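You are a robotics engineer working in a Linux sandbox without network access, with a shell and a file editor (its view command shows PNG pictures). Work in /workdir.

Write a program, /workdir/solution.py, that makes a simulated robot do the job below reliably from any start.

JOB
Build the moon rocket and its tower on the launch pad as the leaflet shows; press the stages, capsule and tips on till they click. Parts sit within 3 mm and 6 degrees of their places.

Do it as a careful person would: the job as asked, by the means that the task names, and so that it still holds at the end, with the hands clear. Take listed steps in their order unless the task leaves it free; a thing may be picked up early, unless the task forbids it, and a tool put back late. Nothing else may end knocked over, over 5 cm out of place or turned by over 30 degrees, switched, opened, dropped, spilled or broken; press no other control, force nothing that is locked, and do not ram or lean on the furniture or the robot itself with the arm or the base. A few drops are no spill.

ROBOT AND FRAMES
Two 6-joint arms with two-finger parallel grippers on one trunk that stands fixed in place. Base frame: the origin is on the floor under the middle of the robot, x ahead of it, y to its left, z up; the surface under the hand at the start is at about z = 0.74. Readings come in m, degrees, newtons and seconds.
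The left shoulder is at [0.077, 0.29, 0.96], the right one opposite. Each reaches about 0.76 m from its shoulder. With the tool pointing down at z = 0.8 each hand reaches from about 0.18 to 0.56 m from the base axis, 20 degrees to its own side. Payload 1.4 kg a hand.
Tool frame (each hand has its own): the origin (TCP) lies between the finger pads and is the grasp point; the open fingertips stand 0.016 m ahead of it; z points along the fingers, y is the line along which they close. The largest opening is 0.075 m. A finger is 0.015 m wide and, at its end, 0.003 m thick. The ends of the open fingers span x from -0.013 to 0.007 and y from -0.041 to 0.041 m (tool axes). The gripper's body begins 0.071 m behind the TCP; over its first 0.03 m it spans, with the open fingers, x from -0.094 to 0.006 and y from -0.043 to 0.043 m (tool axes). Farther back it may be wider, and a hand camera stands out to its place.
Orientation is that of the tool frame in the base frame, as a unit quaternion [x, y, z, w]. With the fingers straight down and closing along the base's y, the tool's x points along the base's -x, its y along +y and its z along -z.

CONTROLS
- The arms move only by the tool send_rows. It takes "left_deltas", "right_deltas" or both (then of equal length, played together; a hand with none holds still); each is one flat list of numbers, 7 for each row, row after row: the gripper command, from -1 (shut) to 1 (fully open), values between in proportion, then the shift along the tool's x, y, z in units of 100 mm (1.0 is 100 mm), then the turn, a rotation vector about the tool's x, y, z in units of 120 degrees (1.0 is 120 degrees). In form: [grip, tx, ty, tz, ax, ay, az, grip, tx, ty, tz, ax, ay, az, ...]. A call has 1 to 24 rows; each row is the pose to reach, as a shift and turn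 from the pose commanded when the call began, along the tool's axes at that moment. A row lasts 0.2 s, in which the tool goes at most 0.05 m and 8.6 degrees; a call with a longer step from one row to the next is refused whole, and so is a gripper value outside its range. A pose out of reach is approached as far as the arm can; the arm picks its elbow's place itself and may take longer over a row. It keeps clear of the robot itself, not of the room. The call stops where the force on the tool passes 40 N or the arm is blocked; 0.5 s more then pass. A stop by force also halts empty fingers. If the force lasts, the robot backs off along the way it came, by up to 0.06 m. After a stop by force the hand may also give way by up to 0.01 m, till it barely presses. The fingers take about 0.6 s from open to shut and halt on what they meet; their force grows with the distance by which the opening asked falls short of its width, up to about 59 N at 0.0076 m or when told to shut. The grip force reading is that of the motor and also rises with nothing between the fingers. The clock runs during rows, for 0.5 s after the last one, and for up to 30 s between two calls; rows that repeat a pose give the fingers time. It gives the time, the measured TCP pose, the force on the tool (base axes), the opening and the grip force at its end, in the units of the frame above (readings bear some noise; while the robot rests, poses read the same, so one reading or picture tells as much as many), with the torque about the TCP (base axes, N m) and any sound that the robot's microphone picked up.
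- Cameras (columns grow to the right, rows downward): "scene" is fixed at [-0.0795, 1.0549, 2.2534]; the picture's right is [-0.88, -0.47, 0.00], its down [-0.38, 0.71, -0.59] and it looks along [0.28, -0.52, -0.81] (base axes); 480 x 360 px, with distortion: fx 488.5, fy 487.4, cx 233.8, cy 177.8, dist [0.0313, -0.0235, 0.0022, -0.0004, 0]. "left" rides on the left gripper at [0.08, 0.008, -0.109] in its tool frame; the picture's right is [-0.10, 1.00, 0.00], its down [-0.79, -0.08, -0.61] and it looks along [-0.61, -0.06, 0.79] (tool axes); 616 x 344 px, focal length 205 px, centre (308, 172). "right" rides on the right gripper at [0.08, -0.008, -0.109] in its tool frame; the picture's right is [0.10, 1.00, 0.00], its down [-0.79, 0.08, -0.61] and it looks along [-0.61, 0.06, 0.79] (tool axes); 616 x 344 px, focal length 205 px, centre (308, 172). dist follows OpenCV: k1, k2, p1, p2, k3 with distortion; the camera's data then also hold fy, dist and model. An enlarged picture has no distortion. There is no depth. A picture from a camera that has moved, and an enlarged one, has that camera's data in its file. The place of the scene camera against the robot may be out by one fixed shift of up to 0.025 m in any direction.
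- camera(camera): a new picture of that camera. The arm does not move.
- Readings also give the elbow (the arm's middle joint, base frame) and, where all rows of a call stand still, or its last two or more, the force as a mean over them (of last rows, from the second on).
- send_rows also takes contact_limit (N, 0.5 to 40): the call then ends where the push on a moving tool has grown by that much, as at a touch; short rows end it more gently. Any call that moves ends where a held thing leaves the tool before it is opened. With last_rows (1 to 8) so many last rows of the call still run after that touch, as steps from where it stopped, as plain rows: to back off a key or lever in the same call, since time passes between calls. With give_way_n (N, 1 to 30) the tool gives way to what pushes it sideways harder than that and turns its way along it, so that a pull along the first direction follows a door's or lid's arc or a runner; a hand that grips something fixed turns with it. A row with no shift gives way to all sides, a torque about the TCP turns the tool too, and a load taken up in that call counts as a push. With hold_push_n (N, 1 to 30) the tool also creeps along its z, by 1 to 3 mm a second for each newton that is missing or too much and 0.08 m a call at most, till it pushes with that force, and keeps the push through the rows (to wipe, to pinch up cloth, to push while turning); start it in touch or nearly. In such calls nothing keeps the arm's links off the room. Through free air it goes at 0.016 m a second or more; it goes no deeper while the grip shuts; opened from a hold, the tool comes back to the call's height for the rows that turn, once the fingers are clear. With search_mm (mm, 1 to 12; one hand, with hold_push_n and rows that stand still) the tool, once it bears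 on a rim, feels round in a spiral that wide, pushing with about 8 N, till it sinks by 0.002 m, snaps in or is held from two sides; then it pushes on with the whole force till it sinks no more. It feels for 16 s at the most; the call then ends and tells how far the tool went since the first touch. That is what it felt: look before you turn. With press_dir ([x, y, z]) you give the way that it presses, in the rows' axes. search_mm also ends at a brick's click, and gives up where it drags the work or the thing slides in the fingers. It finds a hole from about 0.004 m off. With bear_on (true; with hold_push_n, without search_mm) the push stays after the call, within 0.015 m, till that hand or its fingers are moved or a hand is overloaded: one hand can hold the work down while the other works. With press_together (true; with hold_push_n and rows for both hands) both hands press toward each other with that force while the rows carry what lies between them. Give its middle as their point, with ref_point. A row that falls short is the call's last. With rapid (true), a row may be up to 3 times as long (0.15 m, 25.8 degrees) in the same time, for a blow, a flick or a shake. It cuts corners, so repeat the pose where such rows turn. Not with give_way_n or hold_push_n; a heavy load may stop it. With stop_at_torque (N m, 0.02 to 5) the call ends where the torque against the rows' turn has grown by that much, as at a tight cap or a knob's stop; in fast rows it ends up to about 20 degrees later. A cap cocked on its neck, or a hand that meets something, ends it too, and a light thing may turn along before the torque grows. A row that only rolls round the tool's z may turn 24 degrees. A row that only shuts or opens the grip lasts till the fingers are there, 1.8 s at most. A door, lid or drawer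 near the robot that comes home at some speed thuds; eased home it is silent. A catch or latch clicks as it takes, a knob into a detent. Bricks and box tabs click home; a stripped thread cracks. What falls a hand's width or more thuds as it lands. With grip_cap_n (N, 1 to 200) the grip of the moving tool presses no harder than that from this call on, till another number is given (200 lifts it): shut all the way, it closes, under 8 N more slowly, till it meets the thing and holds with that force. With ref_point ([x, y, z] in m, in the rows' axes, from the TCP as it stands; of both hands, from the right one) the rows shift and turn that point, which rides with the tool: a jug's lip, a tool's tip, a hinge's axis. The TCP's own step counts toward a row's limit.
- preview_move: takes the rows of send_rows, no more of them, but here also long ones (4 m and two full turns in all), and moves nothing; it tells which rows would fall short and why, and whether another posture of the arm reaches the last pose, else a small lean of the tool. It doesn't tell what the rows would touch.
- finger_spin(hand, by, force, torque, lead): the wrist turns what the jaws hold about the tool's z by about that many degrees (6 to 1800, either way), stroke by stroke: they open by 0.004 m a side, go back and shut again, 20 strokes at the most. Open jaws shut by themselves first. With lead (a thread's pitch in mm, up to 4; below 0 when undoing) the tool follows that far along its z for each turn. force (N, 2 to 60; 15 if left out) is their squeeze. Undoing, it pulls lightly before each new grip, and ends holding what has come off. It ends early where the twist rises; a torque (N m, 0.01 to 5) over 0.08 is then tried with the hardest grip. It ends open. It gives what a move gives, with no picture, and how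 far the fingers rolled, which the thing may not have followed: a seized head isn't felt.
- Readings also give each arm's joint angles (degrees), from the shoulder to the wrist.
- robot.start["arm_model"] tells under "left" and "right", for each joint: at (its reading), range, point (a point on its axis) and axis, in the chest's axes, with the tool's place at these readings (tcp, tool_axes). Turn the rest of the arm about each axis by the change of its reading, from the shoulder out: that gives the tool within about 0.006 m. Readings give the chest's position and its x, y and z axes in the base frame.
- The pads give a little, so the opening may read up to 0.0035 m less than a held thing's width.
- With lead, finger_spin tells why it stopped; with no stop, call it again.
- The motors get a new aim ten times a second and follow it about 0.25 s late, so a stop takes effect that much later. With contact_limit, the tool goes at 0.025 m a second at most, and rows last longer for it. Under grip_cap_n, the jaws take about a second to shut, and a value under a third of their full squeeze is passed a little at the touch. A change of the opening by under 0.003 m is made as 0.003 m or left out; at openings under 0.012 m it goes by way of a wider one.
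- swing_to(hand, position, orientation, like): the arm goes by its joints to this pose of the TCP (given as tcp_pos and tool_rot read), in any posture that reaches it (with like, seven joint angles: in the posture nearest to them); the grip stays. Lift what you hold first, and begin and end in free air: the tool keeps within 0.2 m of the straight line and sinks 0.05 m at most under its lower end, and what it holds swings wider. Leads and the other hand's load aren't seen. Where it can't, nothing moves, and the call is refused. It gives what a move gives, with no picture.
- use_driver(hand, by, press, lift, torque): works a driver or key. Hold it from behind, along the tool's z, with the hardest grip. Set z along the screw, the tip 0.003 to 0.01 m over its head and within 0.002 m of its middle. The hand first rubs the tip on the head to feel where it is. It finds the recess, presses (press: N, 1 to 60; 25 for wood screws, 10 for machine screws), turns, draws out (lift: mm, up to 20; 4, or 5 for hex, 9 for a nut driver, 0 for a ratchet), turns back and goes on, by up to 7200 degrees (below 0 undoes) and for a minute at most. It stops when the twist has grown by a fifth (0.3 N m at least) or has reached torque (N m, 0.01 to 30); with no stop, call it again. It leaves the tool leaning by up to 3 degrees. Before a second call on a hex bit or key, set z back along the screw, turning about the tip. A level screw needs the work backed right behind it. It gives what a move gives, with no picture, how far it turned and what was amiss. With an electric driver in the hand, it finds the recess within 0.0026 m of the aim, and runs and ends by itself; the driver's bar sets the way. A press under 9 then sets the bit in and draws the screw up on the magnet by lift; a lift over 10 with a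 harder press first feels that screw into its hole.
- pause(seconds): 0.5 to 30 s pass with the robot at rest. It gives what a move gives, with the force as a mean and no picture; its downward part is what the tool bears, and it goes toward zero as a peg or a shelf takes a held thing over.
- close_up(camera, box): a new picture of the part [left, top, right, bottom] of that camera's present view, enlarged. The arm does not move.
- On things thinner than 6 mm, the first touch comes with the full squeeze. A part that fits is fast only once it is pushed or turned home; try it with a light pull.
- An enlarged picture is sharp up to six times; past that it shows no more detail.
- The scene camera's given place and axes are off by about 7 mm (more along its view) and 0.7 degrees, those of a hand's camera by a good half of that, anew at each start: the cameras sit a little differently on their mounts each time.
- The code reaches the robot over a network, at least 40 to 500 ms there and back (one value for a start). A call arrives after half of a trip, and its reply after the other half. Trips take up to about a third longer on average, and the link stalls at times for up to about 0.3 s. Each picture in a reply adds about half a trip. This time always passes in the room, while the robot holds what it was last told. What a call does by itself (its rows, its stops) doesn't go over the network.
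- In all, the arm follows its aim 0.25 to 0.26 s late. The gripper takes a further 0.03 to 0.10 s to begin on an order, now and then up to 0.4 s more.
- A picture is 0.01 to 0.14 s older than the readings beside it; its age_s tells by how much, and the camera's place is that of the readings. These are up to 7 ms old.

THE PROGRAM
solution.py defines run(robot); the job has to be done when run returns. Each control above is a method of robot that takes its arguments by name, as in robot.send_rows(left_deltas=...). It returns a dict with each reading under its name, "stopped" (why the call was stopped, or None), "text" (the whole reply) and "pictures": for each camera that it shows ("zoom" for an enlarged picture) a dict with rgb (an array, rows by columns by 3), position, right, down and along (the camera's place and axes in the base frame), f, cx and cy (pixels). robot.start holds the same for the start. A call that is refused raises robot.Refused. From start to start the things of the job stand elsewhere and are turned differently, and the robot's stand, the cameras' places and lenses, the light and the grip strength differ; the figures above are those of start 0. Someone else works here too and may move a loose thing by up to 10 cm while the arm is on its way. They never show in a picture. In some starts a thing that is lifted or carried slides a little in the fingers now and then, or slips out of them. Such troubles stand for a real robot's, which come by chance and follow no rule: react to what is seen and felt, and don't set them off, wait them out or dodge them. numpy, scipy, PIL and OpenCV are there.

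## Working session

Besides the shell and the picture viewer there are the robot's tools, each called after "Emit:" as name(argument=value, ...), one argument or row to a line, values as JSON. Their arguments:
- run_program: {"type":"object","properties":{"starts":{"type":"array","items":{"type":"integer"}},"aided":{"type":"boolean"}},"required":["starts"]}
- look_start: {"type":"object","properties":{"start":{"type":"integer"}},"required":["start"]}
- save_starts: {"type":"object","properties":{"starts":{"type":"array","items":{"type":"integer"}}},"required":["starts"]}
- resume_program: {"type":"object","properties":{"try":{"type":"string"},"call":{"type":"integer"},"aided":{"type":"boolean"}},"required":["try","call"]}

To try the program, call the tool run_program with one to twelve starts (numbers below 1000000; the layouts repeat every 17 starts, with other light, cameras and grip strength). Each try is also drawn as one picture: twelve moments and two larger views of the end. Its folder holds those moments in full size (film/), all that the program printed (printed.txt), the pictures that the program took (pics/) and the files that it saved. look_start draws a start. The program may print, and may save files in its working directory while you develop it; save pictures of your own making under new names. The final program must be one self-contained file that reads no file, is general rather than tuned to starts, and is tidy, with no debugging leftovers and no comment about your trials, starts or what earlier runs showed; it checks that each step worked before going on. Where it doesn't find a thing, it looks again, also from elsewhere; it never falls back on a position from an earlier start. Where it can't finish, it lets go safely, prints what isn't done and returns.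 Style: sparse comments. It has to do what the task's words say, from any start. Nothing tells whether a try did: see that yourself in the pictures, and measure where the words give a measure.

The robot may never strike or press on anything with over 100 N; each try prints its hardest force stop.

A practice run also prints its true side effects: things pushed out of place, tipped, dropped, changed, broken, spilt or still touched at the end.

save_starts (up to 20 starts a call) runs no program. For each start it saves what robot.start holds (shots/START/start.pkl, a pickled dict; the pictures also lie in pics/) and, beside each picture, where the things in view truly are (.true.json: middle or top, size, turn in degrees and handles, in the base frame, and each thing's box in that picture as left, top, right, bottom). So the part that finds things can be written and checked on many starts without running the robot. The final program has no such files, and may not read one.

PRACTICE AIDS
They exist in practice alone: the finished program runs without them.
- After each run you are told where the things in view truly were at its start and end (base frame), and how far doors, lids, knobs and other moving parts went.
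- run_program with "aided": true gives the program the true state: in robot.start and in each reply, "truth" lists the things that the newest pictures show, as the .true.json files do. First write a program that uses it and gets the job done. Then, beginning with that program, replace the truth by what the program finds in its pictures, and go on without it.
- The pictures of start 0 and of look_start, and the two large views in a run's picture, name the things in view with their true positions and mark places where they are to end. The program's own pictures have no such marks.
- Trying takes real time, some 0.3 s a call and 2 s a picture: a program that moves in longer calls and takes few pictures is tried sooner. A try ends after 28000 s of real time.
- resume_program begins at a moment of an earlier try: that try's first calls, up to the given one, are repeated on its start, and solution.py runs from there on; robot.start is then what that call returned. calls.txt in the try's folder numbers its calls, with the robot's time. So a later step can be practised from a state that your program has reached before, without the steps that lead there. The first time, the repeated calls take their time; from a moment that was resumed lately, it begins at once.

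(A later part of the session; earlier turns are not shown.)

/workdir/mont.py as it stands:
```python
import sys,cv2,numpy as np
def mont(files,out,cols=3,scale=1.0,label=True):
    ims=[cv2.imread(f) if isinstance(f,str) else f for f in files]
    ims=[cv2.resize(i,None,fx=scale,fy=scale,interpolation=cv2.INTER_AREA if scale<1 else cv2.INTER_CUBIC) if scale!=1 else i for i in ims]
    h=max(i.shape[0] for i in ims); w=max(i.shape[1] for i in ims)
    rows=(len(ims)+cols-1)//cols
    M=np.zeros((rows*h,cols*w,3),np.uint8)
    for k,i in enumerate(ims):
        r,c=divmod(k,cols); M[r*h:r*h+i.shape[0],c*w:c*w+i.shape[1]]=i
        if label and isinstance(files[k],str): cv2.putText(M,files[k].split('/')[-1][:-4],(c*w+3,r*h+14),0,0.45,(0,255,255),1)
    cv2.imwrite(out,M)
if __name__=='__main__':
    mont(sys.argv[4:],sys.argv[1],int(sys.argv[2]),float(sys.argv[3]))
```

```bash
cd /workdir/runs/048_start10/ov; python3 /workdir/mont.py /workdir/pics/a.png 2 1.0 0083_measure_tailunit.jpg 0147_measure_tailunit.jpg $(ls *check_hold*.jpg | sed -n 2p) $(ls *measure_tail*.jpg | sed -n 9p); grep "fit measure tail" ../trace.txt | awk '{printf "%s:%s ", $1,$7}'; echo; cd ../..; cat 04[0-8]_*/trace.txt | grep "fit measure tail" | awk '{print $7}' | sort -n | tr '\n' ' '; sed -n 1,30p ../dev/t55.py
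```

```text
80:0.87 83:0.90 116:0.17 120:0.20 141:0.21 147:0.64 150:0.62 239:0.65 242:0.61 333:0.65 336:0.65 426:0.63 429:0.61 518:0.57 521:0.57 608:0.52 611:0.59 702:0.65 705:0.61 794:0.50 797:0.57 886:0.63 889:0.56 979:0.54 982:0.49 1072:0.64 1075:0.64 1169:0.65 1172:0.73 1265:0.48 1268:0.44 1357:0.62 1360:0.56 1448:0.56 1451:0.55 1539:0.68 1542:0.75 1635:0.64 1638:0.64 1729:0.66 1732:0.69 
0.12 0.12 0.12 0.12 0.13 0.13 0.14 0.15 0.16 0.17 0.17 0.20 0.21 0.44 0.48 0.49 0.50 0.52 0.54 0.55 0.56 0.56 0.56 0.57 0.57 0.57 0.59 0.59 0.59 0.61 0.61 0.61 0.62 0.62 0.62 0.63 0.63 0.64 0.64 0.64 0.64 0.64 0.64 0.64 0.65 0.65 0.65 0.65 0.65 0.66 0.66 0.68 0.68 0.68 0.68 0.69 0.69 0.69 0.69 0.70 0.71 0.71 0.72 0.72 0.72 0.73 0.73 0.73 0.73 0.73 0.73 0.73 0.74 0.74 0.74 0.74 0.75 0.75 0.75 0.75 0.75 0.75 0.76 0.76 0.76 0.76 0.77 0.77 0.77 0.77 0.77 0.78 0.78 0.79 0.79 0.79 0.80 0.80 0.80 0.80 0.81 0.81 0.81 0.82 0.82 0.84 0.84 0.87 0.87 0.87 0.87 0.87 0.88 0.88 0.89 0.90 0.90 0.91 0.91 0.91 0.92 0.92 0.94 from t53 import *
keep=pickle.load(open('k107.pkl','rb'))
cases=[]
h=inv(keep[6][2])@keep[6][3]; n,v,tool,T=keep[5]; keep[5]=(n,v,tool,tool@h)
f=fit_pose(BOX,tool@h,[v],(0.0015,0.0005,0.0015,0.008,0.06,0.008),0.004,axes=tool[:3,:3]); print('962 box',f.score,f.count,apply(inv(f.T),tool[:3,3])*1000)
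for n,v,tool,T in keep: cases.append((str(n),[v],tool,T,[]))
for f in sorted(glob.glob('../runs/043*/ov/*hold*tower*.pkl')):
    shape,T,vs,a,k=load(f); cases.append((f[12:-27],vs,vs[0].near[0][1],T,a[2]))
for name,vs,tool,T,others in cases:
    for _ in range(2): f=fit_pose(TRUSS,T,vs,(0.0015,0.0005,0.0015,0.008,0.06,0.008),0.004,others,axes=tool[:3,:3]); T=f.T
    down=unit(tool[2,:3]*(-1,0,-1)); out=[]; t0=time.time()
    for s,a in((0,0),(3,0),(6,0),(11,0),(18,0),(26,0),(0,3),(0,-5),(8,5),(12,-8),(10,16),(15,-12)):
        believed=tool@inv(shift(*down*s*MM)@turn(1,rad(a)))@inv(tool)@T
        ok,R=check(vs,believed,tool,others); e=gap(T,R)
        out.append('%s%.1f/%.1f'%(''if ok else 'X',norm(e[:2])*1000,e[2]*1000))
    print(name,'%.2f'%f.score,' '.join(out),'%.1fs'%((time.time()-t0)/12))
```

View /workdir/pics/a.png

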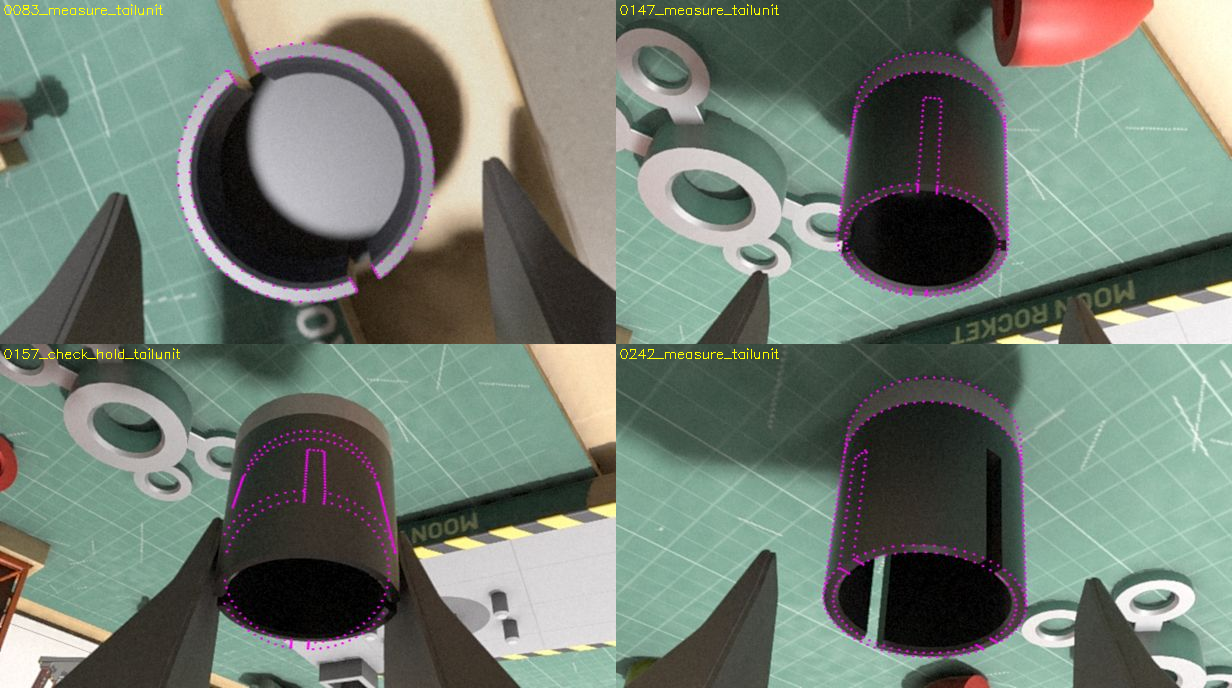

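```bash
cd /workdir/dev; cat t3.py | head -40; cat t4.py | head -30; ls -la /tmp/sv*.pkl | head -3; grep -l "sv{" t*.py
```

```text
from t5 import *
ims=[]
K={k.name:k for k in KIT}
for s in (0,5,15,6):
    vs,R0,cals,eyes=pickle.load(open(f'/tmp/rm{s}.pkl','rb')); R=Room(R0.low); R.find_leaflet(vs); R.find_cloth(vs); fd=pickle.load(open(f'/tmp/fd{s}.pkl','rb'))[0]
    items=[R.fixtures[0]]+[(FIN_STAND,T) for n,T in fd if n=='fin']+[(TOWER_STAND,T) for n,T in fd if n=='launch tower']+[(K[n].shape,T) for n,T in fd]
    for v in (vs[0+1],vs[12],vs[13],vs[9]):
        im=draw(v,items,1); o=v.paint(im.copy(),*R.fixtures[-1],(0,255,255),0); ims.append(cv2.addWeighted(im,.75,o,.25,0))
    print(R.fixtures[-1][0].low[:2]-R.high,R.fixtures[-1][0].high[:2]-R.high,[(T[:2,3]-R.low).round(4)*1000 for n,T in fd if n in('fin','launch tower')])
mont(ims,'../pics/a.png',4,0.75)
from tools import *
from find import *
import json,glob
NAME={'launch pad':PAD,'tail unit':TAIL,'tail fin':FIN,'short booster pair':BOOSTER,'booster yoke':YOKE,'launch tower':TOWER,'first stage':FIRST,'red booster tip':TIP,'second stage':SECOND,'crew capsule':CAPSULE,'nose spike':SPIKE}
def truth(s,R):
    th=json.load(open(f'/workdir/shots/{s%17}/pics/000_scene.true.json'))['things']
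    tw=[t for t in th if t['name']=='launch tower'][0]; A=shift(*(R.low+(0.2625,0.225)))@turn(2,-rad(tw['yaw']+90))@shift(-tw['centre'][0],-tw['centre'][1])
    return [(NAME[t['name']],apply(A,t['centre']),t) for t in th]
if __name__=='__main__':
  for s in map(int,sys.argv[1:]):
    vs,R,cals,eyes=pickle.load(open(f'/tmp/rm{s}.pkl','rb')); R.leaflet=[]; R.find_leaflet(vs); tr=truth(s,R); t0=time.time()
    S=Search(R,vs,R.table[0],R.high+(0.1,0.14)); print(s,'%.1f'%(time.time()-t0))
    for k in KIT:
        t0=time.time(); fits=S.find(k); txt=''
        for f,p in fits:
            m=apply(f.T,k.shape.middle); d=min(norm(m-c) for kk,c,t in tr if kk is k)
            txt+=' | %s%.2f %.2f p%.1f t%3d'%('*' if d<0.012 else ' ',f.score,f.colour,p,deg(np.arccos(f.T[2,2])))
        print('%-13s'%k.name,txt,'%.1fs'%(time.time()-t0))
        if fits: S.known.append((k.shape,fits[0][0].T))
-rw-r--r-- 1 agent agent 30544364 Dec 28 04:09 /tmp/sv0.pkl
-rw-r--r-- 1 agent agent 30544364 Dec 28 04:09 /tmp/sv1.pkl
-rw-r--r-- 1 agent agent 30544364 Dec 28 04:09 /tmp/sv10.pkl
t2.py
```

```bash
cd /workdir/dev; cat find.py
```

```text
from room import *

LEVELS = np.array([3, 12, 24, 42, 75, 115]) * MM
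CELL = 0.003
AGREES = {GREY: np.float32([0, -0.8, 1, 0.7, 0.2, 0.2]), DARK: np.float32([0, -0.7, 0.8, 1, 0.2, 0.2]),
          RED: np.float32([0, -1, 0.2, 0.2, 1, 0.3]), GOLD: np.float32([0, -1, 0.1, 0.1, 0.1, 1])}


class Kind:
    """A sort of part. fold: how many turns about its axis look alike (0: all); tilts and rolls: how it can lie."""

    def __init__(self, name, shape, colour, fold, tilts=(), rolls=(0,)):
        self.name, self.shape, self.colour, self.fold = name, shape.done(), colour, fold
        shape.colour, self.need = colour, 0.28 + 0.3 * np.exp(-shape.radius / 0.03)
        self.rests = []
        for tilt, roll in [(0, 0), *product(tilts, rolls)]:
            T = turn(1, rad(tilt)) @ turn(2, rad(roll)) @ shift(*-shape.middle)
            self.rests.append(shift(z=-apply(T, shape.points)[:, 2].min()) @ T)
        self.lying = self.rests[1:1 + len(rolls)]
        P = lattice((-shape.radius - 0.01,) * 2, (shape.radius + 0.01,) * 2, 0.002)
        P = np.concatenate([P.reshape(-1, 3) + EZ * z for z in LEVELS])
        rng = np.random.default_rng(0)
        self.patterns = []
        for rest in self.rests:
            d = shape.distance(apply(inv(rest), P))
            column = d.reshape(len(LEVELS), -1)
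            above = np.minimum.accumulate(column[::-1])[::-1].ravel()
            self.patterns.append([rng.permutation(P[m])[:70] for m in (d < -0.0005, (above > 0.003) & (d < 0.007))])
        P = rng.uniform(shape.low, shape.high, (4000, 3))
        self.core = P[shape.distance(P) < -0.001][:200]
        P, skin = np.vstack([shape.points, shape.edges[:, :3], self.core]), []
        apart = norm(P - shape.middle, axis=1)
        for _ in range(70):
            skin.append(P[np.argmax(apart)])
            apart = np.minimum(apart, norm(P - skin[-1], axis=1))
        self.skin = np.array(skin)

    def resting(self, T, room):
        """The pose, laid flat on the floor unless the part is near the mat's edge."""
        middle = apply(T, self.shape.middle)
        inset = room.inset(apply(T, self.shape.points))
        rest = min(self.rests, key=lambda rest: abs(np.arccos(rest[2, 2]) - np.arccos(T[2, 2].clip(-1, 1))))
        raised = apply(T, self.shape.points)[:, 2].min() > MAT_Z + 0.008
        odd = abs(np.arccos(rest[2, 2]) - np.arccos(T[2, 2].clip(-1, 1))) > rad(7) or self.fold == 1 and rest[2, 2] < 0.99
        if raised or odd or inset.min() < 0 < inset.max():
            return shift(z=max(0, np.max(room.floor(apply(T, self.skin), -0.003) - apply(T, self.skin)[:, 2]))) @ T
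        along = T[:2, 0 if rest[2, 2] > 0.99 else 2]
        flat = shift(*middle[:2], room.floor(middle)) @ turn(2, np.arctan2(along[1], along[0])) @ rest
        return flat if rest[2, 2] > 0.99 or not self.fold or abs(T[2, 1]) < 0.12 else T

    def yaws(self, rest):
        upright = rest[2, 2] > 0.99
        span = 2 * np.pi / (self.fold if upright and self.fold else 1)
        step = min(0.35, 0.007 / self.shape.radius)
        return np.zeros(1) if upright and not self.fold else np.linspace(0, span, int(span / step) + 1, endpoint=False)


PAD = Kind('launch pad', pad_shape(), GREY, 1)
TOWER = Kind('launch tower', tower_shape(), RED, 4, [90])
BOOSTER = Kind('booster pair', booster_shape(), GREY, 2, [90])
FIRST = Kind('first stage', first_shape(), GREY, 0, [90])
YOKE = Kind('yoke', yoke_shape(), GREY, 2)
SECOND = Kind('second stage', second_shape(), GREY, 0, [98, 112])
TAIL = Kind('tail unit', tail_shape(), DARK, 2, [90], range(0, 180, 30))
FIN = Kind('fin', fin_shape(), RED, 1, [90], [0, 180])
CAPSULE = Kind('capsule', capsule_shape(), GOLD, 0, [122])
TIP = Kind('booster tip', tip_shape(), RED, 0, [101])
SPIKE = Kind('spike', spike_shape(), DARK, 0, [90])
STANDS = {FIN: FIN_STAND, TOWER: TOWER_STAND}
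KIT = [PAD, TOWER, BOOSTER, BOOSTER, FIRST, YOKE, SECOND, TAIL, FIN, FIN, CAPSULE, TIP, TIP, TIP, TIP, SPIKE]


def views_of(P, views, count=4):
    """The pictures that show most of the points largest, from so many camera places."""
    ranked = []
    for v in views:
        seen = v.sample(np.ones((v.h, v.w), bool), P)
        for shape, T, _ in v.near if seen.any() else ():
            seen &= ~shape.hides(apply(inv(T), P), apply(inv(T), v.T[:3, 3]))
        ranked.append((seen.mean() * v.f / norm(P.mean(0) - v.T[:3, 3]), seen, v))
    ranked.sort(key=lambda r: -r[0])
    shown, out = {}, []
    for size, seen, v in ranked:
        place = tuple(np.round(v.T[:3, 3], 3))
        if size > 0.2 * ranked[0][0] and (seen & ~shown.get(place, np.False_)).mean() > 0.2 and (place in shown or len(shown) < count):
            shown[place] = seen | shown.get(place, False)
            out.append(v)
    return out


class EdgeMap:
    """Edge strength by direction round a point, at about a millimetre a pixel."""

    def __init__(self, view, point, radius):
        self.view, self.centre, self.half = view, view.project(point), int(radius / MM * 1.2) + 4
        self.zoom = view.f * MM / max(0.03, (point - view.T[:3, 3]) @ view.T[:3, 2])
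        M = np.c_[np.eye(2) * self.zoom, self.centre - self.half * self.zoom]
        image = cv2.warpAffine(view.blurred(max(1, 1.2 * self.zoom)), M, (2 * self.half + 1,) * 2,
                               flags=cv2.INTER_LINEAR | cv2.WARP_INVERSE_MAP, borderMode=cv2.BORDER_REPLICATE)
        grad = np.stack(np.gradient(np.log(image + 18), axis=(0, 1))[::-1], -1)
        grad = grad * 2 - 1.2 * grad.mean(2, keepdims=True)
        z = ((grad[..., 0] + 1j * grad[..., 1]) ** 2).mean(2)
        power = np.abs(z) / (np.abs(z) + 0.05 ** 2)
        self.maps = []
        for k in range(8):
            m = cv2.dilate(np.float32(power * np.maximum(0, np.cos(np.angle(z) - k * np.pi / 4)) ** 2), np.ones((2, 2)))
            self.maps.append(cv2.GaussianBlur(m, (0, 0), 0.8) - 0.6 * cv2.blur(m, (15, 15)))
        self.maps = np.array(self.maps)

    def match(self, shape, T, steps, others):
        """Summed edge strength under the outline for each shift of the pose, and the number of points."""
        P, D = visible_outline(shape, T, self.view, others, 50)
        W, middle = apply(T, P), apply(T, shape.middle)
        uv = self.view.project(W)
        along = self.view.project(W + 1e-4 * D @ T[:3, :3].T) - uv
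        k = np.rint(np.arctan2(along[:, 0], -along[:, 1]) / (np.pi / 8)).astype(int) % 8
        at = (uv - self.centre + (self.view.project(middle + steps) - self.view.project(middle))[:, None]) / self.zoom
        u, v = np.moveaxis(np.rint(at + self.half).astype(int).clip(0, 2 * self.half), -1, 0)
        return self.maps[k, v, u].sum(1), len(P)


def slide(shape, poses, views, steps, others=()):
    """Each pose at the shift that lays it best on the edges, best first."""
    middles = np.array([apply(T, shape.middle) for T in poses])
    radius = shape.radius + norm(steps, axis=1).max() + norm(middles - middles.mean(0), axis=1).max()
    maps, out = [EdgeMap(v, middles.mean(0), radius) for v in views], []
    for T in poses:
        sums, counts = zip(*[m.match(shape, T, steps, others) for m in maps])
        score = sum(sums) / (sum(counts) + 20)
        out.append((score.max(), shift(*steps[np.argmax(score)]) @ T))
    return [T for _, T in sorted(out, key=lambda o: -o[0])]


def overlap(kind, T, others):
    return max([(shape.distance(apply(inv(To) @ T, kind.core)) < -0.001).mean() for shape, To in others] + [0])


class Search:
    """Finds parts in a patch of the table: colours voted into cells propose poses, and edges settle them."""

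    def __init__(self, room, views, low, high, known=(), level=None):
        self.room, self.views, self.known, self.level, self.heaped = room, views, list(known), level, 0.0
        self.ground = lattice(np.maximum(low, room.table[0]), np.minimum(high, room.high + (0.13, 0.2)), CELL)
        self.ground[..., 2] = level or room.floor(self.ground)

    def screens(self):
        return [(shape, T, -0.0012) for shape, T in self.known]

    def label(self, view):
        """Up on the pad or the rocket, their own grey counts as the ground."""
        if not self.level:
            return self.room.labels(view, self.known)
        labels = self.room.labels(view, [(shape, T) for shape, T in self.known if shape.colour != GREY])
        light, grey = view.blurred(2).max(2), labels == GREY
        usual = view.sample(light * grey, self.ground)
        labels[grey & (np.abs(light / np.median(np.r_[usual[usual > 0], 150]) - 1) < 0.15)] = GROUND
        return labels

    def vote(self):
        self.labels = {id(v): self.label(v) for v in self.views}
        self.votes = np.zeros((6, len(LEVELS)) + self.ground.shape[:2], np.float32)
        cells = np.ones(self.ground.shape[:2], bool)
        for level, z in enumerate(LEVELS):
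            seen = np.array([v.sample(self.labels[id(v)], self.ground[cells] + EZ * z) for v in self.views])
            self.votes[:, level, cells] = [(seen == label).sum(0) for label in range(6)]
            if level == 0:
                cells = cv2.dilate(np.uint8(self.votes[2:, 0].sum(0) > self.votes[GROUND, 0]), np.ones((9, 9))) > 0
                self.votes[GROUND, 1:, ~cells] = 1

    def proposals(self, kind, count):
        seen, ground = self.votes[1:].sum(0), self.votes[GROUND] + 0.3 * self.votes[DARK]
        inside = (np.tensordot(AGREES[kind.colour], self.votes, 1) + 0.1) / (seen + 0.6)
        outside = (np.minimum(seen, 1.5 * ground) + 0.3) / (seen + 0.6)
        likely = cv2.dilate(np.uint8(inside[:2].max(0) > 0.35), np.ones((11, 11) if kind.shape.holes else (3, 3))) > 0
        for shape, T in self.known:
            near = likely & (norm(self.ground - apply(T, shape.middle), axis=-1) < shape.radius + 0.02)
            likely[near] = shape.distance(apply(inv(T), self.ground[near] + EZ * 0.01)) > 0.004
        rim = int(kind.shape.radius / CELL) + 6
        maps = [np.pad(m, ((0, 0), (rim, rim), (rim, rim)), constant_values=c) for m, c in ((inside, 0), (outside, 0.6))]
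        i, j = np.nonzero(likely)
        flat, found = np.ravel_multi_index((0 * i, i + rim, j + rim), maps[0].shape), []
        for rest, pattern in zip(kind.rests, kind.patterns):
            for yaw in kind.yaws(rest):
                cells, score = np.arange(len(flat)), 0
                for values, P, weight in zip(maps, pattern, (1, 0.8)):
                    u, v = np.rint(apply(turn(2, yaw), P)[:, :2] / CELL).astype(int).T
                    steps = (np.searchsorted(LEVELS, P[:, 2]) * values.shape[1] + u) * values.shape[2] + v
                    mean = values.ravel()[flat[cells, None] + steps].mean(1)
                    cells, score = cells[mean > 0.1], (score + weight * mean)[mean > 0.1]
                found += [(score[k], self.ground[i[cells[k]], j[cells[k]]], yaw, rest) for k in np.argsort(-score)[:150]]
        found.sort(key=lambda f: -f[0])
        places, alive, spots = np.array([f[1] for f in found]), np.ones(len(found), bool), []
        while alive.any() and len(spots) < count:
            apart = norm(places - places[np.argmax(alive)], axis=1)
            poses = {}
            for _, at, yaw, rest in (found[k] for k in np.nonzero(apart < 0.008 + 0.3 * kind.shape.radius)[0]):
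                poses.setdefault((id(rest), yaw), (at, yaw, rest))
            alive &= apart > 0.01 + 0.3 * kind.shape.radius
            spots.append([shift(*at) @ turn(2, yaw) @ rest for k, (at, yaw, rest) in enumerate(poses.values()) if k < 20 or yaw == 0])
        return spots

    def judge(self, kind, T, views):
        fit = fit_pose(kind.shape, T, views, (0.004, 0.004, 0.003, 0.12, 0.12, 0.2), 0.005, self.screens(), 200)
        seen = np.concatenate([v.sample(self.labels[id(v)], apply(fit.T, kind.core)) for v in views])
        colour = AGREES[kind.colour][seen].clip(0).sum() / max((seen != NONE).sum(), 30)
        middle, lowest = apply(fit.T, kind.shape.middle), apply(fit.T, kind.shape.points)[:, 2].min()
        sound = (self.level or TABLE_Z) - 0.005 < lowest < (self.level or self.room.floor(middle, 0.03)) + 0.006 + self.heaped
        sound &= overlap(kind, fit.T, self.known) < 0.1
        fit.margin = fit.score * min(1, colour / 0.55) * min(1, fit.count / 60) * sound - kind.need
        return fit

    def astride(self, kind, T):
        """The pose on the other level and tipped over the mat's edge, where that is near."""
        middle = apply(T, kind.shape.middle)
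        if abs(self.room.inset(middle)) > 0.8 * kind.shape.radius or kind is PAD or self.level:
            return []
        out = unit([self.room.inset(middle - 1e-4 * e) - self.room.inset(middle) for e in np.eye(3)])
        foot = np.r_[middle[:2], self.room.floor(middle)]
        tipped = [pose(rotv(np.cross(EZ, out) * k * 0.004 / kind.shape.radius), (*foot[:2], TABLE_Z + 0.005)) for k in (1.5, 3)]
        return [P @ shift(*-foot) @ T for P in (*tipped, shift(*foot[:2], MAT_Z + TABLE_Z - foot[2]))]

    def propped(self, kind, T):
        """The pose tipped up to all sides, as when it leans on something."""
        middle = shift(*apply(T, kind.shape.middle))
        tips = [turn(2, way) @ turn(0, angle) @ turn(2, -way) for way in rad(np.arange(0, 360, 45)) for angle in rad([12, 25, 38])]
        return [shift(z=apply(T, kind.skin)[:, 2].min() - apply(P, kind.skin)[:, 2].min()) @ P for P in middle @ tips @ inv(middle) @ T]

    def settle(self, kind, poses):
        views = views_of(apply(poses[0], kind.core[:60]), self.views)
        if not views:
            return None
        step, others = (0.002, self.propped) if self.heaped else (0.0015, self.astride)
        steps = np.array([*product(*[np.arange(-6, 7) * step] * 2, np.arange(0, self.heaped + 0.001, 0.003))])
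        poses = slide(kind.shape, poses, views, steps, self.screens())
        poses = poses[:3] + list({round(T[2, 2], 2): T for T in poses[:2:-1]}.values())
        poses = slide(kind.shape, poses + [P for T in poses for P in others(kind, T)], views, steps - self.heaped / 2 * EZ, self.screens())
        best = max((self.judge(kind, T, views) for T in poses[:3]), key=lambda f: f.margin)
        middle = shift(*apply(best.T, kind.shape.middle))
        again = middle @ turn(2, [0, np.pi] if best.T[2, 2] < 0.9 else [0]) @ inv(middle) @ best.T
        return max(best, *(self.judge(kind, T, views) for T in again), key=lambda f: f.margin)

    def find(self, kinds):
        """Poses for as many of the kinds as can be found; the surest are taken first."""
        missing, found = list(kinds), []
        for sure, enough, count, self.heaped in ((0.2, 0.2, 2, 0), (0.2, 0.15, 5, 0), (0.15, 0, 10, 0), (0.2, 0.1, 4, 0.018)):
            if missing:
                self.vote()
            for kind in dict.fromkeys(missing):
                fits = []
                for poses in self.proposals(kind, count + 2 * (missing.count(kind) - 1)):
                    if kind in missing and overlap(kind, poses[0], self.known) < 0.3:
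                        fits += filter(None, [self.settle(kind, poses)])
                        self.accept(kind, fits, sure, missing, found)
                self.accept(kind, fits, enough, missing, found)
        return found

    def accept(self, kind, fits, margin, missing, found):
        for fit in sorted(fits, key=lambda f: -f.margin):
            if kind in missing and fit.margin > margin and overlap(kind, fit.T, self.known) < 0.1:
                missing.remove(kind)
                found.append((kind, fit))
                self.known.append((kind.shape, fit.T))
```

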